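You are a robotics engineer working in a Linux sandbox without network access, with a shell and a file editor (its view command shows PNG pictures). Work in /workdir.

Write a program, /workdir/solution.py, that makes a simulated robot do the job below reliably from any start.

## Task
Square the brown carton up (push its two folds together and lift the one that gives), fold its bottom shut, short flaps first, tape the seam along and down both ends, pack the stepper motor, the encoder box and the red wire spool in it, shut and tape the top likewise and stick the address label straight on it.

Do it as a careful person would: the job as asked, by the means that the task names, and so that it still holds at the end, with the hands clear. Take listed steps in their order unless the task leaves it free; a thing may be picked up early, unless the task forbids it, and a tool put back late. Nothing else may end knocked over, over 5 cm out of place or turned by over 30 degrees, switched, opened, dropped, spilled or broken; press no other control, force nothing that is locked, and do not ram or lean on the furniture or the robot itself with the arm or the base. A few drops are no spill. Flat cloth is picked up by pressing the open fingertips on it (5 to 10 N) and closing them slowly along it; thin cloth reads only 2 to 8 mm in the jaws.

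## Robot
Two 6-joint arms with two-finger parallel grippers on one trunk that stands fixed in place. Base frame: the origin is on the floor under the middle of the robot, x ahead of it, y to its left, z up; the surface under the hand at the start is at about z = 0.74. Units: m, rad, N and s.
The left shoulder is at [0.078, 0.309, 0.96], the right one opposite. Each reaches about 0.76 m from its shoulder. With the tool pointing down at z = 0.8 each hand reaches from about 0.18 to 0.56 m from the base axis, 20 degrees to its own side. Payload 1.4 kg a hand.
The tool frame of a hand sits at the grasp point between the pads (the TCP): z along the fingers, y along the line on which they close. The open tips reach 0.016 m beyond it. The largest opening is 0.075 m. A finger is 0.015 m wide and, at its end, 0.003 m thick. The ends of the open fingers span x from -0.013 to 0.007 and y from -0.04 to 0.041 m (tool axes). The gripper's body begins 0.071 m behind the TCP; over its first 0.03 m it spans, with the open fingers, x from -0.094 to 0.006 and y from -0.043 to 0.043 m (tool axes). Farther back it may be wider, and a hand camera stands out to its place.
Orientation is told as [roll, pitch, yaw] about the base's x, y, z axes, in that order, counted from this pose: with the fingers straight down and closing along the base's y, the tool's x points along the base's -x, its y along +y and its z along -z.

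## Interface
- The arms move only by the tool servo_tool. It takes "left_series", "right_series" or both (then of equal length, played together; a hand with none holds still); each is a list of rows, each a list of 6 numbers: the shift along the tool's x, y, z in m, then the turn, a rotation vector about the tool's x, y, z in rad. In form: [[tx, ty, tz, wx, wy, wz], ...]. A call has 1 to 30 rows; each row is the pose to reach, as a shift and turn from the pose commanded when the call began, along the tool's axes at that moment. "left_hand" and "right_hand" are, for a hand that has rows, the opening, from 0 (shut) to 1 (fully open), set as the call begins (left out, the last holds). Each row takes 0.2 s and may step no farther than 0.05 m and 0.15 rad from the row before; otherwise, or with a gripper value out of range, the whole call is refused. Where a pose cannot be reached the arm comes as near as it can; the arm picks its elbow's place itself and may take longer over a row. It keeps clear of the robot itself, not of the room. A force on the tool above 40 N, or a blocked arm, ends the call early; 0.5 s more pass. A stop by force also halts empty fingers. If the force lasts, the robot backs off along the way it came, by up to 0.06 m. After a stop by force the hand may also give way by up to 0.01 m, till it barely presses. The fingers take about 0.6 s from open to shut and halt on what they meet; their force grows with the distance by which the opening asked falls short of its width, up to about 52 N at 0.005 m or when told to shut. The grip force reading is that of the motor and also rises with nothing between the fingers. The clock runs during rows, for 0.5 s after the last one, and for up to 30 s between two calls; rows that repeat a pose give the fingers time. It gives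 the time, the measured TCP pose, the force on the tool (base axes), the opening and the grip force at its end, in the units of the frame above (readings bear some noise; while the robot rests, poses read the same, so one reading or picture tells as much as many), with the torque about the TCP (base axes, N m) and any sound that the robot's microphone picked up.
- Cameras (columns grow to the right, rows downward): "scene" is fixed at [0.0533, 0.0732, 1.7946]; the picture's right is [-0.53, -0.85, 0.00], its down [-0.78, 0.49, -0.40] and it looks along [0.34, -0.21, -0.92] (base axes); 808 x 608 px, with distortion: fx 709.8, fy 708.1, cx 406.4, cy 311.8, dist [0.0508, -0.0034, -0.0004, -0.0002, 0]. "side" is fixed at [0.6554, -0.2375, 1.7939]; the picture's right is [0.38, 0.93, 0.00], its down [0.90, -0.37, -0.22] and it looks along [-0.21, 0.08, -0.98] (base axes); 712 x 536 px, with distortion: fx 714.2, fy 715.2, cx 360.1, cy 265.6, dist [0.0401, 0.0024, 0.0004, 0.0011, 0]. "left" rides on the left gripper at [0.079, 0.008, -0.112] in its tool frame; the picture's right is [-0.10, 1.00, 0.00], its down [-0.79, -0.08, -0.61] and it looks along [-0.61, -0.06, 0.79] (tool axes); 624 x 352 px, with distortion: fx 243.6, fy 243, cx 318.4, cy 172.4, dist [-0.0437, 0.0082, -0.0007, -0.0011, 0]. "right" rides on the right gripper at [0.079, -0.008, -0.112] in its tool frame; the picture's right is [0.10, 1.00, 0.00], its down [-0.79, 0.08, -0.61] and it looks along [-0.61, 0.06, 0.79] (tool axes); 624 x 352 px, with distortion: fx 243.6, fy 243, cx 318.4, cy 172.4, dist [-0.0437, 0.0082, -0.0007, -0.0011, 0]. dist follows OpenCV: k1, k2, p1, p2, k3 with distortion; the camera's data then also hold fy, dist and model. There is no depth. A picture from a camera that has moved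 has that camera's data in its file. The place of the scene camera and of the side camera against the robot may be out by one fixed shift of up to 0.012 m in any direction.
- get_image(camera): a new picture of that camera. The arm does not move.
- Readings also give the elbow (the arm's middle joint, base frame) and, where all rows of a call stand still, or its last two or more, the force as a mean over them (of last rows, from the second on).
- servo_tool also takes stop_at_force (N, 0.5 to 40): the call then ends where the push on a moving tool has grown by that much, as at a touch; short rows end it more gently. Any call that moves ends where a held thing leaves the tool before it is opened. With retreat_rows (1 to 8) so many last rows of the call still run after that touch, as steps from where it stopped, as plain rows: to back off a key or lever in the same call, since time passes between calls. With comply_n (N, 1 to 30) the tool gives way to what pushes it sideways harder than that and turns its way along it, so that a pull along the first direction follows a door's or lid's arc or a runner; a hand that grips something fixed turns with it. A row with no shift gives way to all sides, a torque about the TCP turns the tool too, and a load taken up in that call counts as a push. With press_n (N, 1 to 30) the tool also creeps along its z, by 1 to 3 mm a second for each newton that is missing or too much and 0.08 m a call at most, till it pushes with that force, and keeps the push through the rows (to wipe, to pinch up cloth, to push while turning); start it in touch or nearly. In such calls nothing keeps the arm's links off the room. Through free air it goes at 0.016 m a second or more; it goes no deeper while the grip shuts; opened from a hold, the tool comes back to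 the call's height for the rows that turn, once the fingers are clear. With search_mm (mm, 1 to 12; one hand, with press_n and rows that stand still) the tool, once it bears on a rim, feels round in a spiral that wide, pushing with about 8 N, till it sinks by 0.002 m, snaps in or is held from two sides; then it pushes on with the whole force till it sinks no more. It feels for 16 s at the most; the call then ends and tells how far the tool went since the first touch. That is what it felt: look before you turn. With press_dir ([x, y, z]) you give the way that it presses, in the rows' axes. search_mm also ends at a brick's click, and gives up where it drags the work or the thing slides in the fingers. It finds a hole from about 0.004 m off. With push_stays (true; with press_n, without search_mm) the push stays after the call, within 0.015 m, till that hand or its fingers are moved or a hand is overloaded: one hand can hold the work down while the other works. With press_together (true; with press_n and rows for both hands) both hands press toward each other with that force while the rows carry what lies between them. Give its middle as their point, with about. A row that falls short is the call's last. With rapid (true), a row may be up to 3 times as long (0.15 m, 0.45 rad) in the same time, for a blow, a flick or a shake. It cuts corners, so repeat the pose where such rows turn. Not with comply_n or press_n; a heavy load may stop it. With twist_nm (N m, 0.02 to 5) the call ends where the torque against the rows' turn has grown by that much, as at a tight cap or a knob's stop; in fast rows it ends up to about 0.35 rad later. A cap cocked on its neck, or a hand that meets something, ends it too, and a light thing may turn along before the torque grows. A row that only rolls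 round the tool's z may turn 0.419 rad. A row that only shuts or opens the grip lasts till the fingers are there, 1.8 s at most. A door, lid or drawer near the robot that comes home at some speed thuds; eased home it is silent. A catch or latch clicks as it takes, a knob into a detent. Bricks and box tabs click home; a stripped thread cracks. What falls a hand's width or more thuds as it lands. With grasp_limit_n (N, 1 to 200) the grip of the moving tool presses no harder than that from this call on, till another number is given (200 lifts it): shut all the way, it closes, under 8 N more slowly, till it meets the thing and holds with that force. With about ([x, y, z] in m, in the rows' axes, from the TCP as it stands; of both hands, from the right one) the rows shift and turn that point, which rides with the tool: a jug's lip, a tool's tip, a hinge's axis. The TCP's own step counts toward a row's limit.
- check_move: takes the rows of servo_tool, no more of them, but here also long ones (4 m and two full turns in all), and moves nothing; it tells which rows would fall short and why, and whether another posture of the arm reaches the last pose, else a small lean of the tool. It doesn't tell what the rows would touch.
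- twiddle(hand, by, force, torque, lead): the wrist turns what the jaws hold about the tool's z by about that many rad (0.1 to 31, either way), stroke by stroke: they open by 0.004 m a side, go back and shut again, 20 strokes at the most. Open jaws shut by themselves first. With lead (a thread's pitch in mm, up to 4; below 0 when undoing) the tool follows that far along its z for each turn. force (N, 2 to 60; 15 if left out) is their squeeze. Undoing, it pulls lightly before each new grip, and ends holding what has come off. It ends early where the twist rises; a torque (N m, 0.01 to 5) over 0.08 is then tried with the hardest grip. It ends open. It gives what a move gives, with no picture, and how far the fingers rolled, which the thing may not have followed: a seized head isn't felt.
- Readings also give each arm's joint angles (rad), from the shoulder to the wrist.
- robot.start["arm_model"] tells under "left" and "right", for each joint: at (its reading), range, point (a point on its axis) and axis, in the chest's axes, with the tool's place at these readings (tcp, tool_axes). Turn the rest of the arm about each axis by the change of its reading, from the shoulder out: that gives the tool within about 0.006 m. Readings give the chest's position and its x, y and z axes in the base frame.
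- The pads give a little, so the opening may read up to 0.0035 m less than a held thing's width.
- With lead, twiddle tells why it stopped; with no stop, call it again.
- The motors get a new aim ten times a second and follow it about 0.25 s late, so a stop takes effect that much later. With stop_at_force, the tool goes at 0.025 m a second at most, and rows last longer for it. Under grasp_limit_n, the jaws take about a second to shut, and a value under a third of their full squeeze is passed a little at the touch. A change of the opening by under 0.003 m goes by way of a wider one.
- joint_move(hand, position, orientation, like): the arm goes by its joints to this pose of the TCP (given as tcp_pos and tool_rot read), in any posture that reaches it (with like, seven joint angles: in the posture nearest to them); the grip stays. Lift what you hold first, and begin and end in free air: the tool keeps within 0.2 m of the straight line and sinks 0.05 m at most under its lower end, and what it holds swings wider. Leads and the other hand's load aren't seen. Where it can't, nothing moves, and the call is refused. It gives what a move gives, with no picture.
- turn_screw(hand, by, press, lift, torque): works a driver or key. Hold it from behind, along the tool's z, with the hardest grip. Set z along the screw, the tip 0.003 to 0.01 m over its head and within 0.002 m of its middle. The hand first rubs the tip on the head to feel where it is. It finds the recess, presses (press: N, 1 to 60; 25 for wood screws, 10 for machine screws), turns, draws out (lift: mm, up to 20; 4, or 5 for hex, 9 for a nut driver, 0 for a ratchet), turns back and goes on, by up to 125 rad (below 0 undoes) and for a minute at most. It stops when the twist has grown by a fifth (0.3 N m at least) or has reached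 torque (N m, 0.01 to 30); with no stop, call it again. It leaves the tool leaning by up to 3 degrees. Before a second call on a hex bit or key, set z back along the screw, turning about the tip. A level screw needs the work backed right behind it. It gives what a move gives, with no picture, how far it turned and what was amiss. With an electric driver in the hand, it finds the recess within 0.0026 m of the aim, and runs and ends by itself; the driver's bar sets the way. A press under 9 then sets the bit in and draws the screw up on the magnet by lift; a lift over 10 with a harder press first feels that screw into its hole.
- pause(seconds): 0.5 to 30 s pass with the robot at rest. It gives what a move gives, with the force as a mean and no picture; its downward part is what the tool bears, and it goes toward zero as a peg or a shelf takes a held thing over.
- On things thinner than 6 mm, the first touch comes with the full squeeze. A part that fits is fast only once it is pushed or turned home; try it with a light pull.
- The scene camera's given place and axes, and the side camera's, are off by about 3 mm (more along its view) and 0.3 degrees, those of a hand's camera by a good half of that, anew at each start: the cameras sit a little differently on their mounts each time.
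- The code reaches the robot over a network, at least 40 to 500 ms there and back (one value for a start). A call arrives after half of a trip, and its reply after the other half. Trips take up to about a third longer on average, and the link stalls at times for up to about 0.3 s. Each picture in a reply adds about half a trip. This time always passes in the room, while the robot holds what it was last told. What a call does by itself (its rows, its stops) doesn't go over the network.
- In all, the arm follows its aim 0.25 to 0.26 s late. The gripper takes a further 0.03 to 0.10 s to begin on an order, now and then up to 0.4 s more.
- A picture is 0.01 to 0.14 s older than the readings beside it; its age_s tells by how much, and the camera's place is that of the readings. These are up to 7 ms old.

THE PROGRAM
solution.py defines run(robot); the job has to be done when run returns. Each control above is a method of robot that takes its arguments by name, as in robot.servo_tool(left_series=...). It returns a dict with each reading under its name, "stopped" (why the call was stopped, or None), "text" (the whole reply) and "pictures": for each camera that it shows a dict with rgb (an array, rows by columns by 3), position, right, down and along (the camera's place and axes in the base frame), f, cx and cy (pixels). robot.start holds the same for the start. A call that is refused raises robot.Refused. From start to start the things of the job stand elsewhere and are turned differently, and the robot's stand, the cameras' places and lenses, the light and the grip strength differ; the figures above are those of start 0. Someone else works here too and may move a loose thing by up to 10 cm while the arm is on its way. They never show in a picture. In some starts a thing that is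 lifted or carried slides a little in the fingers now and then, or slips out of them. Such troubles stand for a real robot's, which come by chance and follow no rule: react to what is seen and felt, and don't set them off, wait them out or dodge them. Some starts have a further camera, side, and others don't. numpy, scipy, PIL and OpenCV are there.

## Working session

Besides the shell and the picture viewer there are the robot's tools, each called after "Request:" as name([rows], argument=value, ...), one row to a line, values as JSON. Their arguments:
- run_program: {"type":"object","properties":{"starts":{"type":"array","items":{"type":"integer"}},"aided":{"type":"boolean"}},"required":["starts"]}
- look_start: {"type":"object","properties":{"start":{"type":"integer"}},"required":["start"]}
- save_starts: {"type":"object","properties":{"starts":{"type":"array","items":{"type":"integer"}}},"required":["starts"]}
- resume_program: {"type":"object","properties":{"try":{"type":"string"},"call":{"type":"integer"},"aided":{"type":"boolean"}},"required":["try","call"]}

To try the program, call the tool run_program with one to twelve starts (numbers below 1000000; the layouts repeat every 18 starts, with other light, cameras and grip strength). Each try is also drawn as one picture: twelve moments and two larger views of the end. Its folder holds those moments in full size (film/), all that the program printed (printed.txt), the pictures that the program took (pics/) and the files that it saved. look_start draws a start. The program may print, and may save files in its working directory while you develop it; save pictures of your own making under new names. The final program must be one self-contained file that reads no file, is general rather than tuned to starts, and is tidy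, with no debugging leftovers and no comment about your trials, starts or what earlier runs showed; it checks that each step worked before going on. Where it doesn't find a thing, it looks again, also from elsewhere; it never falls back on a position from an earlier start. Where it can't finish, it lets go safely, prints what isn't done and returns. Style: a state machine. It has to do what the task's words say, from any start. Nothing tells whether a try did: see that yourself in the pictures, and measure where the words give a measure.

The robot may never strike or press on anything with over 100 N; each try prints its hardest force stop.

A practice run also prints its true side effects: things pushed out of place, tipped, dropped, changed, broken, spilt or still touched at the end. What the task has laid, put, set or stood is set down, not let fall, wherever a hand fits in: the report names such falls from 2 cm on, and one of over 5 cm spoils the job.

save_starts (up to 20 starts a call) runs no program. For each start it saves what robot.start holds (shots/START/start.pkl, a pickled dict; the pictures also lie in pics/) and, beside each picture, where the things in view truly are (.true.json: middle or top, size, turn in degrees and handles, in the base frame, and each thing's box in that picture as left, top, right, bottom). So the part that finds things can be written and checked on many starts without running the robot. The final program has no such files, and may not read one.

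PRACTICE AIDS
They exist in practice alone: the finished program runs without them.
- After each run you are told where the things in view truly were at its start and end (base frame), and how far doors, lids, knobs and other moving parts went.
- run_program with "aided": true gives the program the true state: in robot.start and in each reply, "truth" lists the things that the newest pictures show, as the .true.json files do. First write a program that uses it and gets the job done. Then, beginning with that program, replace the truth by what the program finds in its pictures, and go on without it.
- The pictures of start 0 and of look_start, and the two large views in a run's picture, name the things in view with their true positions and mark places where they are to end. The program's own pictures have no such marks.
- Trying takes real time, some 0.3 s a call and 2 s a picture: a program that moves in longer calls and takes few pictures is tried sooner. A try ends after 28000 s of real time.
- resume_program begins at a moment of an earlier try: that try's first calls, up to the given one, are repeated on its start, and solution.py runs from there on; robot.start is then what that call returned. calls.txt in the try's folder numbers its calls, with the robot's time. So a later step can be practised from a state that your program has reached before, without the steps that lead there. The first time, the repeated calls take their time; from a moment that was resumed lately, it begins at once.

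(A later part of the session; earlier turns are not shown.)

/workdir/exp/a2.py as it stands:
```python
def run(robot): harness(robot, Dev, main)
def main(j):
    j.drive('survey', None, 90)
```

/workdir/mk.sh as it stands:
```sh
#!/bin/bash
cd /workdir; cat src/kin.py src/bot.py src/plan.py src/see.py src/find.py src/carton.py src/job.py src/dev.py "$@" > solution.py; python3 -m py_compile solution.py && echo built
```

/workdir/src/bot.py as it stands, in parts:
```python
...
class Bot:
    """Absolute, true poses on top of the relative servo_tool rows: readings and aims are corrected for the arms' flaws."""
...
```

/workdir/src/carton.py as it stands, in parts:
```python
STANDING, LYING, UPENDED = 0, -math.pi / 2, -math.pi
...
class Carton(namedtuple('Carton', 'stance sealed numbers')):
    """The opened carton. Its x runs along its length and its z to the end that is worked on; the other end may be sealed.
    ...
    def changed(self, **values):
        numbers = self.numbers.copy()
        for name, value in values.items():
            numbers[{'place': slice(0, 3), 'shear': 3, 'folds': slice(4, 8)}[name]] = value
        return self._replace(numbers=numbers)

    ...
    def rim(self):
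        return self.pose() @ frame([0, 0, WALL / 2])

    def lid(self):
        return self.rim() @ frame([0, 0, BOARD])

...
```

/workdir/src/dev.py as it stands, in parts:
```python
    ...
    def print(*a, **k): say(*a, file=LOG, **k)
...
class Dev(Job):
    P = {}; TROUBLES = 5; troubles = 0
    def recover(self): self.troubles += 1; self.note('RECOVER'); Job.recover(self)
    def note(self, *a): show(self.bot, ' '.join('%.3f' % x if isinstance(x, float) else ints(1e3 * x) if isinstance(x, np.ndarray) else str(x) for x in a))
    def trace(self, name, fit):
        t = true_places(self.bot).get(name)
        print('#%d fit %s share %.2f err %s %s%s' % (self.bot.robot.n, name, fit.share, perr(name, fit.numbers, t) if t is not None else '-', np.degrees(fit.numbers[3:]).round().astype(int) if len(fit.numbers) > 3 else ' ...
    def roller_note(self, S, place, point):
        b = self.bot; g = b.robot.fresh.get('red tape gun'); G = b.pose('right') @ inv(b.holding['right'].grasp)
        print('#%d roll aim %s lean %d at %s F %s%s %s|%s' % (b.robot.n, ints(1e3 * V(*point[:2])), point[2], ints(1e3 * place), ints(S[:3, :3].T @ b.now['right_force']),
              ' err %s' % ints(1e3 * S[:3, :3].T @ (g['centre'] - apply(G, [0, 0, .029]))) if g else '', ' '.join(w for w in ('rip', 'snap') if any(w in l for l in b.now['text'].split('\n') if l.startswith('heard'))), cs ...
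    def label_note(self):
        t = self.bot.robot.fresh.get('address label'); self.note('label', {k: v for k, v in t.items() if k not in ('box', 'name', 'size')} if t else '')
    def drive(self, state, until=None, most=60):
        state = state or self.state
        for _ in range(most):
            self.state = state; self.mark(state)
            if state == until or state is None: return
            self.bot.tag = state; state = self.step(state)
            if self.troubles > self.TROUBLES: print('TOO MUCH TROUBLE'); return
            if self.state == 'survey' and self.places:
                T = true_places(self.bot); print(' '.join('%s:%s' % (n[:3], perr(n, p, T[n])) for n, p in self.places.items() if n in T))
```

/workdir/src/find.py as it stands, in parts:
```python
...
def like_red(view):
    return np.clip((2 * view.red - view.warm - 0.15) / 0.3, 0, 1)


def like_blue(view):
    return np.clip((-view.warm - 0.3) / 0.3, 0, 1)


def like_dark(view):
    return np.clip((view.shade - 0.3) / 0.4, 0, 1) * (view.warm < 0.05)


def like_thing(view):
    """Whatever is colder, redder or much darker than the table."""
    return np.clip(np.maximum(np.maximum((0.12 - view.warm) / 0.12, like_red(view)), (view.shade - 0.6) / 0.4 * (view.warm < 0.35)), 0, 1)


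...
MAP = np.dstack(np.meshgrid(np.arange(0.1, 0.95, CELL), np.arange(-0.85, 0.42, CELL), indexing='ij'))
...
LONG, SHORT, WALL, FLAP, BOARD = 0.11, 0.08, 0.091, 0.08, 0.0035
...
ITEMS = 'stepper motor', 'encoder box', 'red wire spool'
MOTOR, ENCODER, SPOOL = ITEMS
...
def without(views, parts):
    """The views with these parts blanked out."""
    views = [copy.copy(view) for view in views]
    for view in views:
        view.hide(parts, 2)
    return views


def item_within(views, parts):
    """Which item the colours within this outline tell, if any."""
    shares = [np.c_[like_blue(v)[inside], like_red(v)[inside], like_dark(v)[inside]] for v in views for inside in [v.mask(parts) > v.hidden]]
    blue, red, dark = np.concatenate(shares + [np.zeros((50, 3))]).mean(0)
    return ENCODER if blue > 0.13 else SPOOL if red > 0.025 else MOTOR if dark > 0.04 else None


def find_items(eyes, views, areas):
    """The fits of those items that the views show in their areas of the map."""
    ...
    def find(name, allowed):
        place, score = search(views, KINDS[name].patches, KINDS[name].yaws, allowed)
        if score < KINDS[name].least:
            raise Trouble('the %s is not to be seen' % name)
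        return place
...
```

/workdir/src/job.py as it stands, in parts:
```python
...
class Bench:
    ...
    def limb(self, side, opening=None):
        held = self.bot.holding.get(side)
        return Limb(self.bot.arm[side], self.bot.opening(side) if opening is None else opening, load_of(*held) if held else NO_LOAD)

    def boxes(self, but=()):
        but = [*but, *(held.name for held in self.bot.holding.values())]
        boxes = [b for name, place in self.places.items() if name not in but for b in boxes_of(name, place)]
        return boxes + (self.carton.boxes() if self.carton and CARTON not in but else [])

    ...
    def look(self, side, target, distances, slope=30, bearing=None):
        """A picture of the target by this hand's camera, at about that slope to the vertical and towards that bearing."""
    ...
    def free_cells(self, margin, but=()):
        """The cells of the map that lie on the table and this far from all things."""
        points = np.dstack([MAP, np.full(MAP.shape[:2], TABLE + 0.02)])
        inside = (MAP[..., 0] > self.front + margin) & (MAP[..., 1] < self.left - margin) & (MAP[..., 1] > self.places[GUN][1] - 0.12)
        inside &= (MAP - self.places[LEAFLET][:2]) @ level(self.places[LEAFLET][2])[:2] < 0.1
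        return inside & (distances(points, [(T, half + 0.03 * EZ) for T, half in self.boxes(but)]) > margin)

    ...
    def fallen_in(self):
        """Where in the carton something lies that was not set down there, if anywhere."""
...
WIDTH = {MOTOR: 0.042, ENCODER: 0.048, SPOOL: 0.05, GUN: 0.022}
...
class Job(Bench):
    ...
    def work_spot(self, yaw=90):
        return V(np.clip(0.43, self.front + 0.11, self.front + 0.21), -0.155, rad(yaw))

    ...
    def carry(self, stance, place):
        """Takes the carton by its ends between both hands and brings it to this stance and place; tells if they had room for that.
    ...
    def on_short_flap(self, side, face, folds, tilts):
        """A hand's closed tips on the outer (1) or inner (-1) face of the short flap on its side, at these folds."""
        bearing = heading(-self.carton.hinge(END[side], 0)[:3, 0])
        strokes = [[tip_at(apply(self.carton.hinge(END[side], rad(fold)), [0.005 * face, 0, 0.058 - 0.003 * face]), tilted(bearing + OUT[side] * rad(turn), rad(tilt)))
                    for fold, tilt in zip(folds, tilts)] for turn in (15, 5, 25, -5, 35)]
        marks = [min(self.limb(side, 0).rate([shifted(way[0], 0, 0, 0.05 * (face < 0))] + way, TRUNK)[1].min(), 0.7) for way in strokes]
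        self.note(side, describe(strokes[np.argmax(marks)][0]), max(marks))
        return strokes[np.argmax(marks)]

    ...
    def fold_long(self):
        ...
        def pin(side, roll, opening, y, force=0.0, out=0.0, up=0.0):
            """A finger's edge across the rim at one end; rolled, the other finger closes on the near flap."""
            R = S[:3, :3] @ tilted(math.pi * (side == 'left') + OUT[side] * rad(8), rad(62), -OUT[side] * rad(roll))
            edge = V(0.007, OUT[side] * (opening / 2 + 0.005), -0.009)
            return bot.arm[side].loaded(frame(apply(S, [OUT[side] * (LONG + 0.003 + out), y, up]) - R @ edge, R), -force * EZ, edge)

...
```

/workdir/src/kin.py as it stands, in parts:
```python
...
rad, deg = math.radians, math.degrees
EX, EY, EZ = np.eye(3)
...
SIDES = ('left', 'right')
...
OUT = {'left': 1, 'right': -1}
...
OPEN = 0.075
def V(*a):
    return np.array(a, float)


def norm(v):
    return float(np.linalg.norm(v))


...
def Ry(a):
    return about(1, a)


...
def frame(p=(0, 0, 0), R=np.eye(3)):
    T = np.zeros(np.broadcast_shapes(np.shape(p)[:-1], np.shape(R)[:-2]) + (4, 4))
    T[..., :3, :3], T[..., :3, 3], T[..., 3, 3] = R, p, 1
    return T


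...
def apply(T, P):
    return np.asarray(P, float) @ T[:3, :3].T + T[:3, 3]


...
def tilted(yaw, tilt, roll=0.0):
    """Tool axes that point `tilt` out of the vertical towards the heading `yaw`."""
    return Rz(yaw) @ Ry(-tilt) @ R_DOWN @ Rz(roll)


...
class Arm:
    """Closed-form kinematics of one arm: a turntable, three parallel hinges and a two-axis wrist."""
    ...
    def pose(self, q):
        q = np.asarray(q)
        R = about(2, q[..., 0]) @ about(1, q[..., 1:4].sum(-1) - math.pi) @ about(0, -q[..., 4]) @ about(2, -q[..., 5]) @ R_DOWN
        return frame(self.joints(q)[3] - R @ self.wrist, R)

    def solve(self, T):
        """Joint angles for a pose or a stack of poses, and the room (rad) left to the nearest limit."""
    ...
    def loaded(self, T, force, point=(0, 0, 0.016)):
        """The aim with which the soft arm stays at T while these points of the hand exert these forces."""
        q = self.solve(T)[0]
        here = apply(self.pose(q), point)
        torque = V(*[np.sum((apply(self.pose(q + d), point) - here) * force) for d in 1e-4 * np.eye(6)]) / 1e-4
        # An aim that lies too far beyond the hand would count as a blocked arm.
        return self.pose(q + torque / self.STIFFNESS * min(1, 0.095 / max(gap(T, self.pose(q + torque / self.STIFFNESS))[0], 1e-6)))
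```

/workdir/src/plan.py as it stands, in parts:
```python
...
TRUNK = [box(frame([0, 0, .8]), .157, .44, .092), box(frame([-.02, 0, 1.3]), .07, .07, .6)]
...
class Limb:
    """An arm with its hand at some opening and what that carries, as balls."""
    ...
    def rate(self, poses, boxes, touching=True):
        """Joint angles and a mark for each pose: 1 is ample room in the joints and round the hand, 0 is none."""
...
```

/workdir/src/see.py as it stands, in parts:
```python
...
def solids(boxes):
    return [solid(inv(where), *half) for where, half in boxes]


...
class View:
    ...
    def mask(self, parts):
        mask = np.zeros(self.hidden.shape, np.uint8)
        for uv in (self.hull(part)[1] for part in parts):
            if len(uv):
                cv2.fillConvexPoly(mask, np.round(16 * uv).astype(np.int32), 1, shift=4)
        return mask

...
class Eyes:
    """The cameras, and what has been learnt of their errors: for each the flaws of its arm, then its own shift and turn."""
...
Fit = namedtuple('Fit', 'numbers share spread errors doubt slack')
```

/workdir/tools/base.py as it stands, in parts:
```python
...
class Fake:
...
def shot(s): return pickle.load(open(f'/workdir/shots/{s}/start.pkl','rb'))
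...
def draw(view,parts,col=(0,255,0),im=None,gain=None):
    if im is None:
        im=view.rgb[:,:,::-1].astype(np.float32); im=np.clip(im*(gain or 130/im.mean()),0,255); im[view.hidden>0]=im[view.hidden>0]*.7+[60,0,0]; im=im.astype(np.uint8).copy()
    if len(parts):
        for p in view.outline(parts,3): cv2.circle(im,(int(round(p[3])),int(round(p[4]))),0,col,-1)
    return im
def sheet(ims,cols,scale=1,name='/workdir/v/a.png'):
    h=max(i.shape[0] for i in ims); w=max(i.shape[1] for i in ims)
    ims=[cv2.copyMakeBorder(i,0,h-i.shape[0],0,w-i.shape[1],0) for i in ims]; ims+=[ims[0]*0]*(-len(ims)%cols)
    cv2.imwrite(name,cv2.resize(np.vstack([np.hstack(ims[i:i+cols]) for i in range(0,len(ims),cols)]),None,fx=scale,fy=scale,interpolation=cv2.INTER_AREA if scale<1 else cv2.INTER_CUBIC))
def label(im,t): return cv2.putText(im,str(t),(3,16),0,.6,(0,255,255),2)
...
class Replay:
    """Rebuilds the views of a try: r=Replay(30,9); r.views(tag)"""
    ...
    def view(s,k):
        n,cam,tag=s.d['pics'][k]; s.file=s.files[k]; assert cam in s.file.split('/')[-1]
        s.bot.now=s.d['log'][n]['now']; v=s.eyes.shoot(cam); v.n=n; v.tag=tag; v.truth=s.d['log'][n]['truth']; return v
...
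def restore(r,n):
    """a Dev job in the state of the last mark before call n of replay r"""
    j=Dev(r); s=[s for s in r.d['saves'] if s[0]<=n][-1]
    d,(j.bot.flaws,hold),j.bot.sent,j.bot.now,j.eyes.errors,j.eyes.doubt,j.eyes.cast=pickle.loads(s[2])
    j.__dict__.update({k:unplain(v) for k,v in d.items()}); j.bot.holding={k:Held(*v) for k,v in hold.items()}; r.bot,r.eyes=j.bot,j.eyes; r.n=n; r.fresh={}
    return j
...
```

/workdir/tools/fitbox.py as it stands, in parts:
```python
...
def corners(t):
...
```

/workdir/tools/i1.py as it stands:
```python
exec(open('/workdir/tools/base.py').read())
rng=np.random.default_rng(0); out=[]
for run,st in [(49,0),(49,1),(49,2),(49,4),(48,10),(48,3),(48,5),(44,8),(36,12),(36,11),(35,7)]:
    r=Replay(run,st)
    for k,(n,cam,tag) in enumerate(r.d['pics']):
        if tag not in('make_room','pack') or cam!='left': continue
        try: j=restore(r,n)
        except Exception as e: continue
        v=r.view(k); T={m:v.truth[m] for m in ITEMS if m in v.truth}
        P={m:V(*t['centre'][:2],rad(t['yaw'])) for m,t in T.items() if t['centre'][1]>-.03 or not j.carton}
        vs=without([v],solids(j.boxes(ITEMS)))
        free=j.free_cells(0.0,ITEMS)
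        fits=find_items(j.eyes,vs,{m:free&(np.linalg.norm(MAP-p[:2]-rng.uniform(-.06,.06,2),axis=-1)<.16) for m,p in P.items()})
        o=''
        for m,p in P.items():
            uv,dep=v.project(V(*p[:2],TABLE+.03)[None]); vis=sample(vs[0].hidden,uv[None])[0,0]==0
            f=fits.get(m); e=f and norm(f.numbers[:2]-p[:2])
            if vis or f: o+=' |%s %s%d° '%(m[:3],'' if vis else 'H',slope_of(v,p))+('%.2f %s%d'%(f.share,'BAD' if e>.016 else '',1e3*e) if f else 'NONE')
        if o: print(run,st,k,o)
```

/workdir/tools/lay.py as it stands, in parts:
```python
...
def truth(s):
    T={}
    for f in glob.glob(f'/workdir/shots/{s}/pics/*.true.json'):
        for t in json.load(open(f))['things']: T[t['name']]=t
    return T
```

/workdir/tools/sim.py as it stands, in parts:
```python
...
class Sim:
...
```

```bash
cd /workdir && cat > tools/i4.py <<'E'
exec(open('/workdir/tools/base.py').read())
_w=item_within
def item_within(views,parts):
    sh=np.concatenate([np.c_[like_blue(v)[i],like_red(v)[i],like_dark(v)[i]] for v in views for i in [v.mask(parts)>v.hidden]]+[np.zeros((50,3))]); print('   colours',sh.mean(0),len(sh)); return _w(views,parts)
_r=refine
def refine(e,name,*a):
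    f=_r(e,name,*a); print('  ',name,a[1],f.numbers,'%.2f'%f.share); return f
ims=[]
for a in sys.argv[1:]:
    run,st,k=map(int,a.split(',')); r=Replay(run,st); n=r.d['pics'][k][0]; j=restore(r,n); v=r.view(k)
    P={m:V(*t['centre'][:2],rad(t['yaw'])) for m,t in v.truth.items() if m in ITEMS}; print(a,P[MOTOR])
    vs=without([v],solids(j.boxes(ITEMS))); free=j.free_cells(0.0,ITEMS)
    fits=find_items(j.eyes,vs,{m:free&(np.linalg.norm(MAP-p[:2],axis=-1)<.16) for m,p in P.items() if m==MOTOR})
    im=draw(vs[0],[]); ims+=[label(im,a)[:200],cv2.cvtColor(np.uint8(255*like_thing(v)),cv2.COLOR_GRAY2BGR)[:200]]
sheet(ims,2,.9)
E
python3 tools/i4.py 49,0,54 44,8,10 48,3,10 49,1,50
```

```text
49,0,54 [ 0.278  0.202 -0.698]
   stepper motor [0.27  0.21  1.047] [0.268 0.208 1.044] 0.65
   colours [0.    0.    0.032] 2238
   stepper motor [0.355 0.135 0.   ] [0.348 0.135 1.032] 0.65
   colours [0.    0.164 0.02 ] 1093
   stepper motor [0.29  0.2   1.309] [0.272 0.207 1.087] 0.56
   colours [0.    0.    0.032] 2239
44,8,10 [0.525 0.07  2.897]
   stepper motor [0.52  0.065 1.047] [0.52  0.066 1.324] 0.68
   colours [0.    0.    0.016] 3114
   stepper motor [0.46 0.18 0.  ] [ 0.46   0.183 -0.1  ] 0.67
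   colours [0.38  0.    0.475] 3167
   stepper motor [0.495 0.175 0.   ] [ 0.497  0.179 -0.017] 0.60
   colours [0.373 0.    0.481] 3164
48,3,10 [ 0.44   0.177 -3.072]
   stepper motor [0.34  0.105 0.   ] [0.339 0.103 1.093] 0.48
   colours [0.    0.    0.042] 4196
49,1,50 [ 0.363  0.233 -2.601]
   stepper motor [0.365 0.23  0.524] [0.36  0.237 2.101] 0.57
   colours [0.01  0.    0.037] 5675
   stepper motor [0.375 0.21  0.524] [0.378 0.209 1.487] 0.27
   stepper motor [0.405 0.17  0.524] [0.412 0.174 0.655] 0.45
   colours [0.301 0.    0.191] 3946
```

View /workdir/v/a.png

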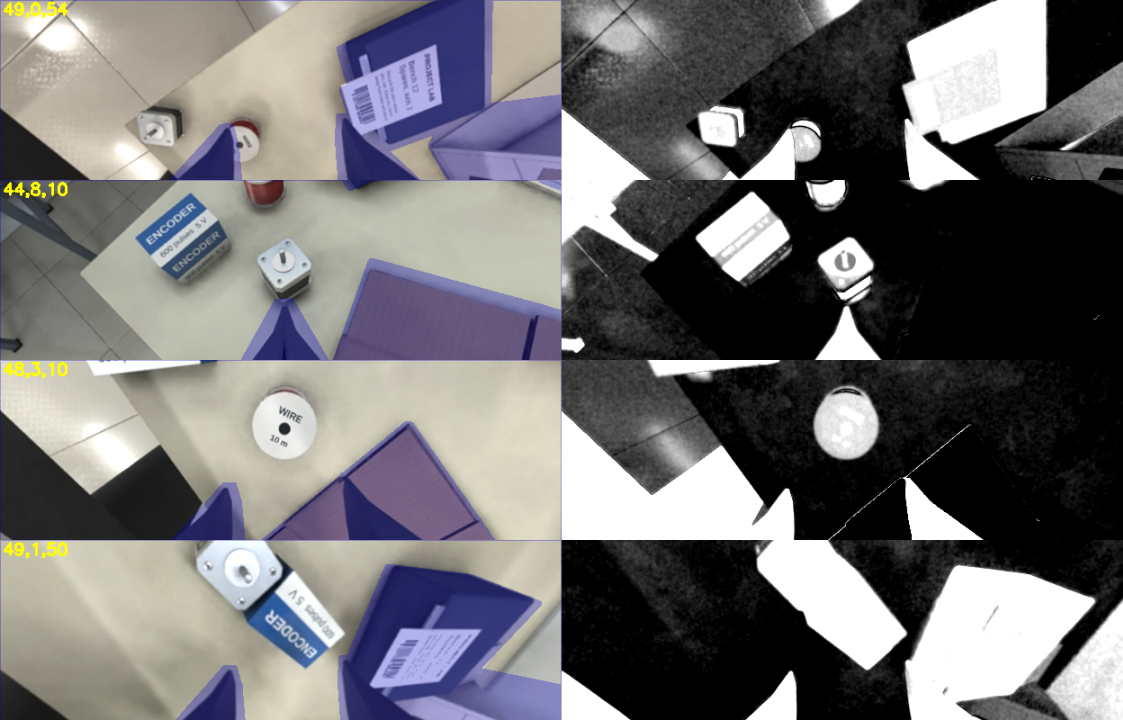

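```bash
cd /workdir && python3 - <<'E'
s=open('src/find.py').read()
s=s.replace("like_dark(v)[inside]] for v","v.shade[inside] > 0.7] for v").replace("MOTOR if dark > 0.04 else None","MOTOR if dark > 0.025 else None")
open('src/find.py','w').write(s)
E
cat tools/sim.py | cut -c1-220; cat tools/all.sh; python3 tools/i1.py | grep "BAD\|ste.*NONE"
```

```text
# kinematic stand-in for the robot: checks that a script runs
_s=open('/workdir/solution.py').read()
for _m in ('the fingertips have','the carton has slipped','the near flap is not', 'the flaps do not','the %s was not gr','the %s could not be set'): _s=_s.replace("raise Trouble('"+_m,"str('"+_m)
exec(compile(_s,'/workdir/solution.py','exec'))
import json
sys.path.insert(0,'/workdir/tools')
from lay import truth as _truth
class Sim:
    W=0
    class Refused(Exception): pass
    def __init__(s,n):
        s.start=pickle.load(open(f'/workdir/shots/{n}/start.pkl','rb')); s.start['truth']=list(_truth(n).values()); s.now=dict(s.start); s.arm={k:Arm(s.start,k) for k in SIDES}
        s.T={k:frame(s.start[k+'_tcp_pos'],Rotation.from_euler('xyz',s.start[k+'_tool_rot']).as_matrix()@R_DOWN) for k in SIDES}
        s.K={k:inv(s.T[k])@View(k,s.start['pictures'][k]).told for k in SIDES}
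    def servo_tool(s,**a):
        s.now=dict(s.now); s.now['stopped']=None; s.now['text']=''
        for k in SIDES:
            if k+'_series' not in a: continue
            P=[s.T[k]]+[s.T[k]@frame(r[:3],rot(r[3:])) for r in a[k+'_series']]
            for A,B in zip(P,P[1:]):
                d,w=gap(A,B)
                if d>.05 or w>.15: raise s.Refused('step %.3f %.3f'%(d,w))
            s.T[k]=P[-1]; q=s.arm[k].solve(P[-1])[0]; j=np.zeros(7); j[Arm.JOINTS]=q*s.arm[k].sign+[0,0,0,0,math.pi/2,0]
            s.now.update({k+'_tcp_pos':P[-1][:3,3],k+'_tool_rot':Rotation.from_matrix(P[-1][:3,:3]@R_DOWN).as_euler('xyz'),k+'_joint angles':j}); n=len(P)-1
            if k+'_hand' in a: s.now[k+'_finger_gap']=max(a[k+'_hand']*.075, Sim.W*('grasp_limit_n' in a))
        s.now['t']+=.2*n+.8; return s.now
    def get_image(s,camera):
        p=dict(s.start['pictures'][camera])
        if camera in SIDES: K=s.T[camera]@s.K[camera]; p.update(position=K[:3,3],right=K[:3,0],down=K[:3,1],along=K[:3,2])
        return dict(text='',stopped=None,pictures={camera:p})

SIM=True
def stock(eyes,views):
    T=layout(START); P={k:v for k,v in true_places(eyes.bot).items() if k!=CARTON}; x0,gy=X0[START%18],GY[START%18]
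    P[LEAFLET]=V(x0+.41,gy+.3,0)
    if 'carton leaflet' in T: t=T['carton leaflet']; y=rad(t['yaw']+90); P[LEAFLET]=V(*(t['centre'][:2]-.0965*level(y)[:2]),y)
    return P,x0,gy+.79
take_stock=stock
Dev.locate=lambda s,n,v:0.0
Dev.track=lambda s,*a,**k:True
Dev.shoot=lambda s,c:None
Dev.note=lambda s,*a:print(' ',*['%.2f'%x if isinstance(x,float) else x for x in a if not isinstance(x,np.ndarray)],end=';') if any(isinstance(x,str) and '(' in x for x in a) else None
if os.path.exists('/workdir/tools/simx.py'): exec(open('/workdir/tools/simx.py').read())
if __name__=='__main__':
    for n in sys.argv[1:]:
        os.chdir('/tmp'); print('--- start',n); START=int(n); run(Sim(int(n)))
#!/bin/bash
cd /workdir; a=${@:-$(seq 0 17)}; echo $a | tr ' ' '\n' | xargs -P2 -I{} sh -c "python3 tools/sim.py {} > /tmp/sim{}.txt 2>&1"
for n in $a; do grep -v "^tap\|^real\|File \"\|Traceback" /tmp/sim$n.txt | sed 's/== #.*//' | tr '\n' ' ' | sed 's/--- start//; s/take //g; s/red wire //g; s/stepper //g; s/ box//g; s/  */ /g' | cut -c1-${W:-300}; echo; done | grep .
49 0 52  |ste 55° NONE |red 55° 0.70 10
49 1 10  |enc 32° 0.45 BAD18 |red 13° NONE
49 1 44  |ste 21° 0.78 7 |enc 34° 0.76 11 |red 14° NONE
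49 1 49  |ste 38° NONE |enc 51° 0.89 7
49 1 50  |ste 17° NONE |enc 34° 0.77 8
49 1 62  |ste 14° NONE
49 4 11  |ste H65° 0.50 12 |enc H40° 0.46 BAD21 |red 36° 0.60 5
48 3 10  |ste H22° 0.50 BAD124 |red 14° NONE
```

```bash
cd /workdir && cat > tools/simx.py <<'E'
PERT=V(*map(float,os.environ.get('PERT','0,0,0').split(',')))*[.001,.001,rad(1)]
def _ex(s,guesses=None,sides=SIDES,**k):
    if guesses: s.carton=guesses[0] if len(guesses)<4 and guesses is not s.doubts and not(len(guesses)==3 and s.state=='fold_long') else s.carton
    if getattr(s,'carried',0): s.carton=s.carton.changed(place=s.carton.numbers[:3]+PERT); s.carried=0
    for side in sides: s.look(side, s.carton.pose()[:3,3], (.36,.4), 45, -OUT[side]*rad(60))
Dev.examine=_ex
_carry=Dev.carry
def _c(s,*a): s.carried=1; return _carry(s,*a)
Dev.carry=_c
Dev.roller_note=lambda s,*a:None
Dev.label_note=lambda s,*a:None
_take=Dev.take
def _t(s,side,name,*a): Sim.W=WIDTH[name]; return _take(s,side,name,*a)
Dev.take=_t
Dev.stance_seen=lambda s:s.carton.stance
Dev.seam_taped=lambda s:True
Dev.check_label=lambda s:'tidy'
Bot.listen=lambda s:'rip'*5
without=lambda v,p:v
Eyes.fit=lambda s,v,m,*a:Fit(m[0].guess,1,0,0,0,0)
Dev.accept=lambda s,n,f:0.0
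find_items=lambda e,v,areas:{n:Fit(0,0,0,0,0,0) for n in areas}
search=lambda *a:(V(0,0,0),0)
E
cat mk.sh; ./mk.sh exp/a2.py && (time W=1500 PERT=15,-24,3.9 tools/all.sh 1 8) 2>&1 | cut -c1-1500
```

```text
#!/bin/bash
cd /workdir; cat src/kin.py src/bot.py src/plan.py src/see.py src/find.py src/carton.py src/job.py src/dev.py "$@" > solution.py; python3 -m py_compile solution.py && echo built
built
 1 stage () 0.40 0.73; left spool (122 4 -180) (99 4 -180) 0.74; stage () 0.57 0.61; left encoder (59 4 0) (-60 4 0) 0.74; left (-90 19 0) 1.00; right (90 19 0) 1.00; best (-90 35 -89) 1.00; best (0 0 0) 0.97; best (-90 54 -89) 0.17; carry (-103 68 -72) 1.00 (76 68 87) 0.75; left (-71 59 0) 0.70; right (68 59 0) 0.70; carry (-89 75 20) 0.92 (71 60 4) 0.83; pins (-80 62 0)0.88 (83 62 15)0.22 (83 62 89)0.33 0.99;fold_long: a pose is out of reach pins (-80 62 0)0.88 (83 62 15)0.22 (83 62 89)0.33 0.99;fold_long: a pose is out of reach pins (-80 62 0)0.88 (83 62 15)0.22 (83 62 89)0.33 0.99;fold_long: a pose is out of reach pins (-80 62 0)0.88 (83 62 15)0.22 (83 62 89)0.33 0.99;fold_long: a pose is out of reach pins (-80 62 0)0.88 (83 62 15)0.22 (83 62 89)0.33 0.99;fold_long: a pose is out of reach pins (-80 62 0)0.88 (83 62 15)0.22 (83 62 89)0.33 0.99;fold_long: a pose is out of reach TOO MUCH TROUBLE 
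 8 stage () 0.79 0.82; left motor (-104 11 0) (0 11 0) 0.74; left (-75 40 0) 1.00; right (90 19 0) 1.00; best (-90 35 -89) 1.00; best (0 0 0) 1.00; best (-90 54 -89) 0.68; carry (-90 65 -60) 0.81 (71 72 52) 0.90; left (-51 59 0) -0.36; right (68 59 0) 0.70; carry (-93 75 24) 0.95 (71 60 4) 1.00; pins (-80 62 0)0.79 (83 62 15)0.21 (83 62 89)0.12 0.69;fold_long: a pose is out of reach pins (-80 62 0)0.79 (83 62 15)0.21 (83 62 89)0.12 0.69;fold_long: a pose is out of reach pins (-80 62 0)0.79 (83 62 15)0.21 (83 62 89)0.12 0.69;fold_long: a pose is out of reach pins (-80 62 0)0.79 (83 62 15)0.21 (83 62 89)0.12 0.69;fold_long: a pose is out of reach pins (-80 62 0)0.79 (83 62 15)0.21 (83 62 89)0.12 0.69;fold_long: a pose is out of reach pins (-80 62 0)0.79 (83 62 15)0.21 (83 62 89)0.12 0.69;fold_long: a pose is out of reach TOO MUCH TROUBLE 

real	0m40.488s
user	1m8.039s
sys	0m2.134s
```

```bash
cd /workdir && sed -n '/^class Arm/,$p' src/kin.py | cut -c1-170 | sed -n 1,200p | grep -n "def \|\"\"\"" ; cat > tools/p1.py <<'E'
exec(open('/workdir/tools/base.py').read())
b=Bot(Fake(shot(1)))
def pin(S,side, roll, opening, y, force=0.0, out=0.0, up=0.0,turn=8,tilt=62):
    R = S[:3, :3] @ tilted(math.pi * (side == 'left') + OUT[side] * rad(turn), rad(tilt), -OUT[side] * rad(roll))
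    edge = V(0.007, OUT[side] * (opening / 2 + 0.005), -0.009)
    return b.arm[side].loaded(frame(apply(S, [OUT[side] * (LONG + 0.003 + out), y, up]) - R @ edge, R), -force * EZ, edge)
for sealed in (False,True):
  for x,y,yaw in ((.38,-.155,88),(.43,-.155,88),(.48,-.155,88),(.43,-.18,88),(.43,-.155,92),(.43,-.13,84),(.495,-.18,92)):
    S=Carton(STANDING,sealed,np.r_[x,y,rad(yaw),np.zeros(5)]).rim()
    P=[pin(S,'right',15,OPEN,.03,out=.05,up=.035),pin(S,'right',15,OPEN,.03,12),pin(S,'right',45,OPEN,.03,12),pin(S,'right',90,.04,.02,12),pin(S,'right',90,.065,.02,out=.08,up=.045),pin(S,'left',0,0,-.035,out=.05,up=.035),pin(S,'left',0,0,-.035,12)]
    o=''
    for T,s in zip(P,['right']*5+['left']*2):
        q,room=b.arm[s].solve(T); lim=np.radians([170,170,170,88,88,118]); k=np.argmax(abs(q[3:])-lim[3:])+4
        o+=' %5.2f(j%d %4d)'%(room,k,deg(q[k-1]))
    print(sealed,x,y,yaw,o)
E
python3 tools/p1.py
```

```text
2:    """Closed-form kinematics of one arm: a turntable, three parallel hinges and a two-axis wrist."""
6:    def __init__(self, start, side):
24:    def angles(self, readings):
27:    def joints(self, q):
28:        """Shoulder, elbow, wrist hinge and wrist centre, for one set of angles or a stack of them."""
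37:    def pose(self, q):
42:    def solve(self, T):
43:        """Joint angles for a pose or a stack of poses, and the room (rad) left to the nearest limit."""
64:    def slips(self, q):
65:        """What each of the arm's flaws adds to the joint angles in this posture, or a stack of them.
67:        The flaws: six offsets of the joints, three tilts and three shifts of the mount, and a wrist that reads unevenly."""
80:    def within(self, q):
83:    def loaded(self, T, force, point=(0, 0, 0.016)):
84:        """The aim with which the soft arm stays at T while these points of the hand exert these forces."""
False 0.38 -0.155 88   0.04(j4   85)  0.46(j4   61)  0.50(j4   59)  0.56(j4   55) -0.10(j4   93)  0.71(j5   47)  0.80(j5   38)
False 0.43 -0.155 88   0.09(j4   82)  0.50(j4   59)  0.51(j4   58)  0.53(j4   57) -0.14(j4   95)  0.67(j5   49)  0.82(j5   41)
False 0.48 -0.155 88   0.12(j4   81)  0.50(j4   59)  0.49(j4   60)  0.46(j4   61) -0.25(j4  102)  0.64(j5   51)  0.79(j5   43)
False 0.43 -0.18 88  -0.02(j4   89)  0.37(j4   66)  0.38(j4   65)  0.41(j4   64) -0.26(j4  102)  0.71(j5   47)  0.85(j5   39)
False 0.43 -0.155 92  -0.02(j4   89)  0.37(j4   66)  0.38(j4   66)  0.39(j4   65) -0.28(j4  104)  0.73(j5   45)  0.87(j5   37)
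False 0.43 -0.13 84   0.37(j4   66)  0.48(j5  -54)  0.59(j5  -54)  0.61(j5  -53)  0.13(j4   80)  0.58(j5   54)  0.74(j5   45)
False 0.495 -0.18 92  -0.17(j4   97)  0.22(j4   75)  0.19(j4   77)  0.11(j4   81) -0.52(j4  117)  0.73(j5   46)  0.85(j5   39)
True 0.38 -0.155 88   0.18(j6 -107)  0.35(j6  -86)  0.49(j5  -54)  0.61(j5  -53)  0.15(j4   79)  0.70(j5   47)  0.72(j5   38)
True 0.43 -0.155 88   0.30(j6 -100)  0.53(j5  -54)  0.58(j5  -54)  0.61(j5  -53)  0.12(j4   81)  0.67(j5   49)  0.82(j5   41)
True 0.48 -0.155 88   0.39(j4   65)  0.59(j5  -54)  0.58(j5  -54)  0.60(j5  -53)  0.03(j4   86)  0.64(j5   51)  0.78(j5   43)
True 0.43 -0.18 88   0.18(j6 -107)  0.48(j6  -90)  0.59(j5  -54)  0.61(j5  -52) -0.00(j4   88)  0.71(j5   47)  0.85(j5   39)
True 0.43 -0.155 92   0.19(j6 -106)  0.49(j6  -89)  0.59(j5  -54)  0.61(j5  -53) -0.02(j4   89)  0.73(j5   45)  0.86(j5   37)
True 0.43 -0.13 84   0.46(j5  -61)  0.34(j5  -54)  0.50(j5  -54)  0.61(j5  -53)  0.39(j4   65)  0.58(j5   54)  0.74(j5   45)
True 0.495 -0.18 92   0.09(j4   82)  0.45(j6  -92)  0.43(j4   63)  0.34(j4   68) -0.38(j4  109)  0.73(j5   46)  0.85(j5   39)
```

```bash
cd /workdir && python3 - <<'E'
s=open('src/job.py').read()
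a="R = S[:3, :3] @ tilted(math.pi * (side == 'left') + OUT[side] * rad(8), rad(62), -OUT[side] * rad(roll))"
assert a in s
s=s.replace(a,"R = S[:3, :3] @ tilted(math.pi * (side == 'left') + OUT[side] * rad(8 + 280 * out * (side == 'right')), rad(62), -OUT[side] * rad(roll))")
open('src/job.py','w').write(s)
s=open('tools/p1.py').read()
s=s.replace("rad(turn)","rad(turn+280*out*(side=='right'))")
open('tools/p1.py','w').write(s)
s=open('tools/sim.py').read()
s=s.replace("SIM=True","""SIM=True
_w=Arm.within
def _within(s,q):
    r=_w(s,q); f=sys._getframe(1)
    if f.f_code.co_name=='play' and abs(r-q).max()>.03:
        g=f.f_back.f_back; print('CLAMP %s:%d %.2f;'%(g.f_code.co_name,g.f_lineno,abs(r-q).max()),end=' ')
    return r
Arm.within=_within""")
open('tools/sim.py','w').write(s)
E
python3 tools/p1.py | cut -c1-100; ./mk.sh exp/a2.py && (W=2500 PERT=15,-24,3.9 tools/all.sh 1 8) 2>&1 | sed 's/pins[^;]*;//g; s/best[^;]*;//g; s/stage[^;]*;//g'
```

```text
False 0.38 -0.155 88   0.43(j4   63)  0.46(j4   61)  0.50(j4   59)  0.56(j4   55)  0.45(j5  -61)  0.
False 0.43 -0.155 88   0.45(j5  -61)  0.50(j4   59)  0.51(j4   58)  0.53(j4   57)  0.46(j5  -61)  0.
False 0.48 -0.155 88   0.46(j5  -61)  0.50(j4   59)  0.49(j4   60)  0.46(j4   61)  0.47(j5  -61)  0.
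False 0.43 -0.18 88   0.42(j4   63)  0.37(j4   66)  0.38(j4   65)  0.41(j4   64)  0.45(j5  -61)  0.7
False 0.43 -0.155 92   0.44(j4   63)  0.37(j4   66)  0.38(j4   66)  0.39(j4   65)  0.45(j5  -61)  0.
False 0.43 -0.13 84   0.48(j5  -59)  0.48(j5  -54)  0.59(j5  -54)  0.61(j5  -53)  0.48(j5  -60)  0.5
False 0.495 -0.18 92   0.36(j4   67)  0.22(j4   75)  0.19(j4   77)  0.11(j4   81)  0.33(j4   69)  0.
True 0.38 -0.155 88   0.35(j5  -61)  0.35(j6  -86)  0.49(j5  -54)  0.61(j5  -53)  0.45(j5  -61)  0.7
True 0.43 -0.155 88   0.45(j5  -61)  0.53(j5  -54)  0.58(j5  -54)  0.61(j5  -53)  0.46(j5  -61)  0.6
True 0.48 -0.155 88   0.46(j5  -61)  0.59(j5  -54)  0.58(j5  -54)  0.60(j5  -53)  0.47(j5  -61)  0.6
True 0.43 -0.18 88   0.46(j5  -61)  0.48(j6  -90)  0.59(j5  -54)  0.61(j5  -52)  0.45(j5  -61)  0.71
True 0.43 -0.155 92   0.45(j5  -61)  0.49(j6  -89)  0.59(j5  -54)  0.61(j5  -53)  0.45(j5  -61)  0.7
True 0.43 -0.13 84   0.29(j5  -59)  0.34(j5  -54)  0.50(j5  -54)  0.61(j5  -53)  0.48(j5  -60)  0.58
True 0.495 -0.18 92   0.45(j5  -61)  0.45(j6  -92)  0.43(j4   63)  0.34(j4   68)  0.45(j5  -61)  0.7
built
 1  left spool (122 4 -180) (99 4 -180) 0.74;  left encoder (59 4 0) (-60 4 0) 0.74; left (-90 19 0) 1.00; right (90 19 0) 1.00;    carry (-103 68 -72) 1.00 (76 68 87) 0.75; left (-71 59 0) 0.70; right (68 59 0) 0.70; carry (-89 75 20) 0.92 (71 60 4) 0.83;  far (1 59 0) (1 50 0) 1.00; carry (-85 68 -32) 0.75 (81 52 20) 0.90; gun () 1.00 4; beside (-100 61 -44) 1.00 0.10 0.40; gun () 1.00 4; carry (-77 65 -36) 0.76 (73 60 125) 1.00; carry (-74 68 -27) 0.85 (77 46 119) 0.96; left (-71 32 0) 0.70; right (78 32 0) 0.70;  left motor (-49 11 0) (44 11 0) 0.64; right motor (45 48 0) (83 48 0) 0.79; right encoder (119 32 0) (-76 32 0) 0.62; right spool (79 15 0) (73 15 0) 0.61; left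 (-71 59 0) 0.70; right (58 59 0) 0.70; carry (-95 65 -36) 0.94 (80 56 41) 1.00;  far (21 54 0) (41 50 20) 0.92; carry (-85 68 -52) 0.83 (81 52 60) 1.00; gun () 1.00 0; beside (-100 54 -45) 0.99 0.09 0.13; gun () 1.00 4; label (10 75 89) (-156 75 89) 1.00; lay (-25 59 97) -0.07 -0.31; rub (75 19 0) 1.00; rub (0 19 0) 1.00; 
 8  left motor (-104 11 0) (0 11 0) 0.74; left (-75 40 0) 1.00; right (90 19 0) 1.00;    carry (-90 65 -60) 0.81 (71 72 52) 0.90; left (-51 59 0) -0.36; right (68 59 0) 0.70; carry (-93 75 24) 0.95 (71 60 4) 1.00;  far (11 59 -20) (11 50 -20) 1.00; carry (-71 75 4) 0.87 (72 69 12) 0.88; gun () 0.56 22; beside (-90 54 -45) 0.99 0.09 0.21; gun () 0.60 22; carry (-73 77 -30) 0.79 (73 69 12) 0.57; carry (-92 75 -35) 0.74 (72 60 44) 1.00; left (-51 32 0) -0.99; right (78 32 0) 0.70;flare: a pose is out of reach left (-51 32 0) -0.99; right (78 32 0) 0.70;flare: a pose is out of reach left (-51 32 0) -0.99; right (78 32 0) 0.70;flare: a pose is out of reach left (-51 32 0) -0.99; right (78 32 0) 0.70;flare: a pose is out of reach left (-51 32 0) -0.99; right (78 32 0) 0.70;flare: a pose is out of reach left (-51 32 0) -0.99; right (78 32 0) 0.70;flare: a pose is out of reach TOO MUCH TROUBLE 
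```

```bash
cd /workdir && cat > tools/p2.py <<'E'
exec(open('/workdir/tools/base.py').read())
b=Bot(Fake(shot(1))); limb=Limb(b.arm['left'],0)
for x in (.365,.38,.43,.46):
  for yaw in (90,105,122,130,143):
    c=Carton(STANDING,True,np.r_[x,-.155,rad(yaw),0,[math.pi/2]*4]); o=''
    for turn in (0,24,-24):
      for roll in (90,-90):
        R=Ry(rad(-17))@tilted(math.pi+rad(turn),rad(75),rad(roll))
        m=[limb.rate([c.lid()@frame([.025,.04*side,0])@frame([x_,0,z],R) for x_,z in ((.03,.07),(.035,.035),(.046,.014),(.086,.014),(.11,.075))],TRUNK+c.boxes())[1].min() for side in (-1,1)]
        o+=' | %d/%d %5.2f %5.2f'%(turn,roll,*m)
    print(x,yaw,o)
E
python3 tools/p2.py; grep -h "label (" runs/04[89]*/log.txt | cut -c1-60;  grep -ho "label ([^;]*;" /tmp/sim*.txt | tr '\n' ' '
```

```text
0.365 90  | 0/90 -0.80 -0.30 | 0/-90  1.00  1.00 | 24/90 -0.07  0.35 | 24/-90  1.00  0.88 | -24/90 -3.35 -2.69 | -24/-90 -0.07 -0.07
0.365 105  | 0/90  0.42  0.40 | 0/-90  1.00  0.88 | 24/90 -0.07  0.22 | 24/-90  0.97 -0.54 | -24/90 -1.29 -0.39 | -24/-90  0.91 -0.07
0.365 122  | 0/90  0.53 -0.50 | 0/-90  0.79  0.00 | 24/90 -0.07 -0.75 | 24/-90  0.50 -0.65 | -24/90  0.56  0.44 | -24/-90  0.91 -0.07
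0.365 130  | 0/90  0.59 -1.06 | 0/-90  0.50  0.00 | 24/90 -0.07 -1.17 | 24/-90  0.55 -0.65 | -24/90  0.47 -0.42 | -24/-90  0.91 -0.07
0.365 143  | 0/90  0.43 -1.52 | 0/-90  0.18  0.00 | 24/90 -0.13 -1.33 | 24/-90 -0.43 -1.33 | -24/90  0.41 -1.39 | -24/-90  0.51 -0.07
0.38 90  | 0/90 -0.88 -0.40 | 0/-90  1.00  1.00 | 24/90 -0.07  0.47 | 24/-90  1.00  1.00 | -24/90 -3.45 -2.83 | -24/-90 -1.55 -0.07
0.38 105  | 0/90  0.35  0.52 | 0/-90  1.00  1.00 | 24/90 -0.07  0.59 | 24/-90  1.00  0.07 | -24/90 -1.40 -0.52 | -24/-90  0.91 -0.07
0.38 122  | 0/90  0.64  0.25 | 0/-90  0.96  0.04 | 24/90 -0.07 -0.42 | 24/-90  0.63 -0.65 | -24/90  0.47  0.62 | -24/-90  0.91 -0.07
0.38 130  | 0/90  0.68 -0.31 | 0/-90  0.65  0.00 | 24/90 -0.07 -0.48 | 24/-90  0.64 -0.65 | -24/90  0.61  0.33 | -24/-90  0.91 -0.07
0.38 143  | 0/90  0.97 -0.77 | 0/-90  0.50  0.00 | 24/90 -0.07 -0.82 | 24/-90 -0.25 -1.11 | -24/90  0.50 -0.64 | -24/-90  0.66 -0.07
0.43 90  | 0/90 -1.12 -0.71 | 0/-90  1.00  1.00 | 24/90 -0.07  0.56 | 24/-90  1.00  1.00 | -24/90 -3.48 -3.24 | -24/-90 -6.84 -0.07
0.43 105  | 0/90  0.13  0.60 | 0/-90  1.00  1.00 | 24/90 -0.07  0.90 | 24/-90  1.00  1.00 | -24/90 -1.73 -0.93 | -24/-90  0.91 -0.07
0.43 122  | 0/90  1.00  0.99 | 0/-90  1.00  1.00 | 24/90 -0.07  0.91 | 24/-90  1.00  0.95 | -24/90  0.20  0.84 | -24/-90  0.91 -0.07
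0.43 130  | 0/90  1.00  1.00 | 0/-90  1.00  1.00 | 24/90 -0.07  0.56 | 24/-90  1.00  0.72 | -24/90  0.86  1.00 | -24/-90  0.91 -0.07
0.43 143  | 0/90  1.00  1.00 | 0/-90  0.89  0.76 | 24/90 -0.07  0.38 | 24/-90  0.25 -0.48 | -24/90  0.88  1.00 | -24/-90  0.91 -0.07
0.46 90  | 0/90 -1.25 -0.88 | 0/-90  1.00  1.00 | 24/90 -0.07  0.45 | 24/-90  1.00  1.00 | -24/90 -3.59 -3.45 | -24/-90 -10.25 -1.55
0.46 105  | 0/90  0.02  0.46 | 0/-90  1.00  1.00 | 24/90 -0.07  0.91 | 24/-90  1.00  1.00 | -24/90 -1.91 -1.16 | -24/-90 -0.65 -0.07
0.46 122  | 0/90  1.00  1.00 | 0/-90  1.00  1.00 | 24/90 -0.07  0.91 | 24/-90  1.00  1.00 | -24/90  0.05  0.68 | -24/-90  0.91 -0.07
0.46 130  | 0/90  1.00  1.00 | 0/-90  1.00  1.00 | 24/90 -0.07  0.91 | 24/-90  1.00  0.92 | -24/90  0.72  1.00 | -24/-90  0.91 -0.07
0.46 143  | 0/90  1.00  1.00 | 0/-90  1.00  0.98 | 24/90 -0.07  0.91 | 24/-90  0.48 -0.18 | -24/90  1.00  1.00 | -24/-90  0.91 -0.07
#540 label (0 75 89) (180 75 89) 1.000 |l 555,168,856 lag -3
#472 label (10 75 89) (-156 75 89) 1.000 |l 492,169,856 lag 
label (-6 70 89) (180 70 89) 1.00; label (10 75 89) (-156 75 89) 1.00; label (-15 65 -89) (144 65 -89) -0.09; label (-25 70 89) (180 70 89) 1.00; 
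```

```bash
cd /workdir && sed -i 's/np.clip(0.43, self.front + 0.11, self.front + 0.21)/np.clip(0.43, self.front + 0.085, self.front + 0.21)/; s/for turn in (15, 5, 25, -5, 35)\]/for turn in (15, 5, 25, -5, 35, 45, 55)]/' src/job.py && ./mk.sh exp/a2.py && f() { sed 's/pins[^;]*;//g; s/stage[^;]*;//g' | tr ';' '\n' | grep -E "CLAMP|:|TROUBLE| -[0-9]\.[0-9]|\)-[0-9]| 0\.[01][0-9]( |$)|^ [0-9]+ " | cut -c1-90 | tr '\n' ';'; echo; }; (W=2500 PERT=15,-24,3.9 tools/all.sh 8 12) 2>&1 | f;  (W=2500 PERT=-15,24,-3.9 tools/all.sh 1 13) 2>&1 | f; (W=2500 PERT=15,24,3.9 tools/all.sh 8 11) 2>&1 | f
```

```text
built
 8  left motor (-104 11 0) (0 11 0) 0.74; beside (-90 61 -45) 1.00 0.10 0.24; beside (-90 61 -45) 1.00 0.10 0.09; 12  left spool (0 0 131) (0 0 -20) 0.74; beside (-90 61 -45) 1.00 0.10 0.28;   right motor (-28 26 27) (90 24 0) -0.00; beside (-90 61 -45) 1.00 0.10 0.13;
 1  left spool (122 4 -180) (99 4 -180) 0.74; best (-90 54 -89) 0.17; beside (-119 68 -119) 0.59 0.08 0.34; beside (-110 68 -60) 0.92 0.10 0.34; lay (-32 59 97) -0.07 -0.61; 13  left motor (-65 15 0) (0 15 0) 0.74; beside (-100 75 -45) 0.56 0.08 0.49; beside (-100 68 -60) 0.74 0.09 0.34;
 8  left motor (-104 11 0) (0 11 0) 0.74; beside (-90 68 -45) 0.92 0.10 0.41; beside (-90 61 -45) 1.00 0.10 0.28; 11  left spool (0 0 63) (0 0 -70) 0.74; beside (-100 68 -60) 0.84 0.10 0.47; beside (-100 54 -45) 0.99 0.09 0.27;
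```

```bash
cd /workdir && sed -i 's/TROUBLES = 5/TROUBLES = 7/' src/dev.py && cat exp/a2.py && ./mk.sh exp/a2.py
```

```text
def run(robot): harness(robot, Dev, main)
def main(j):
    j.drive('survey', None, 90)
built
```

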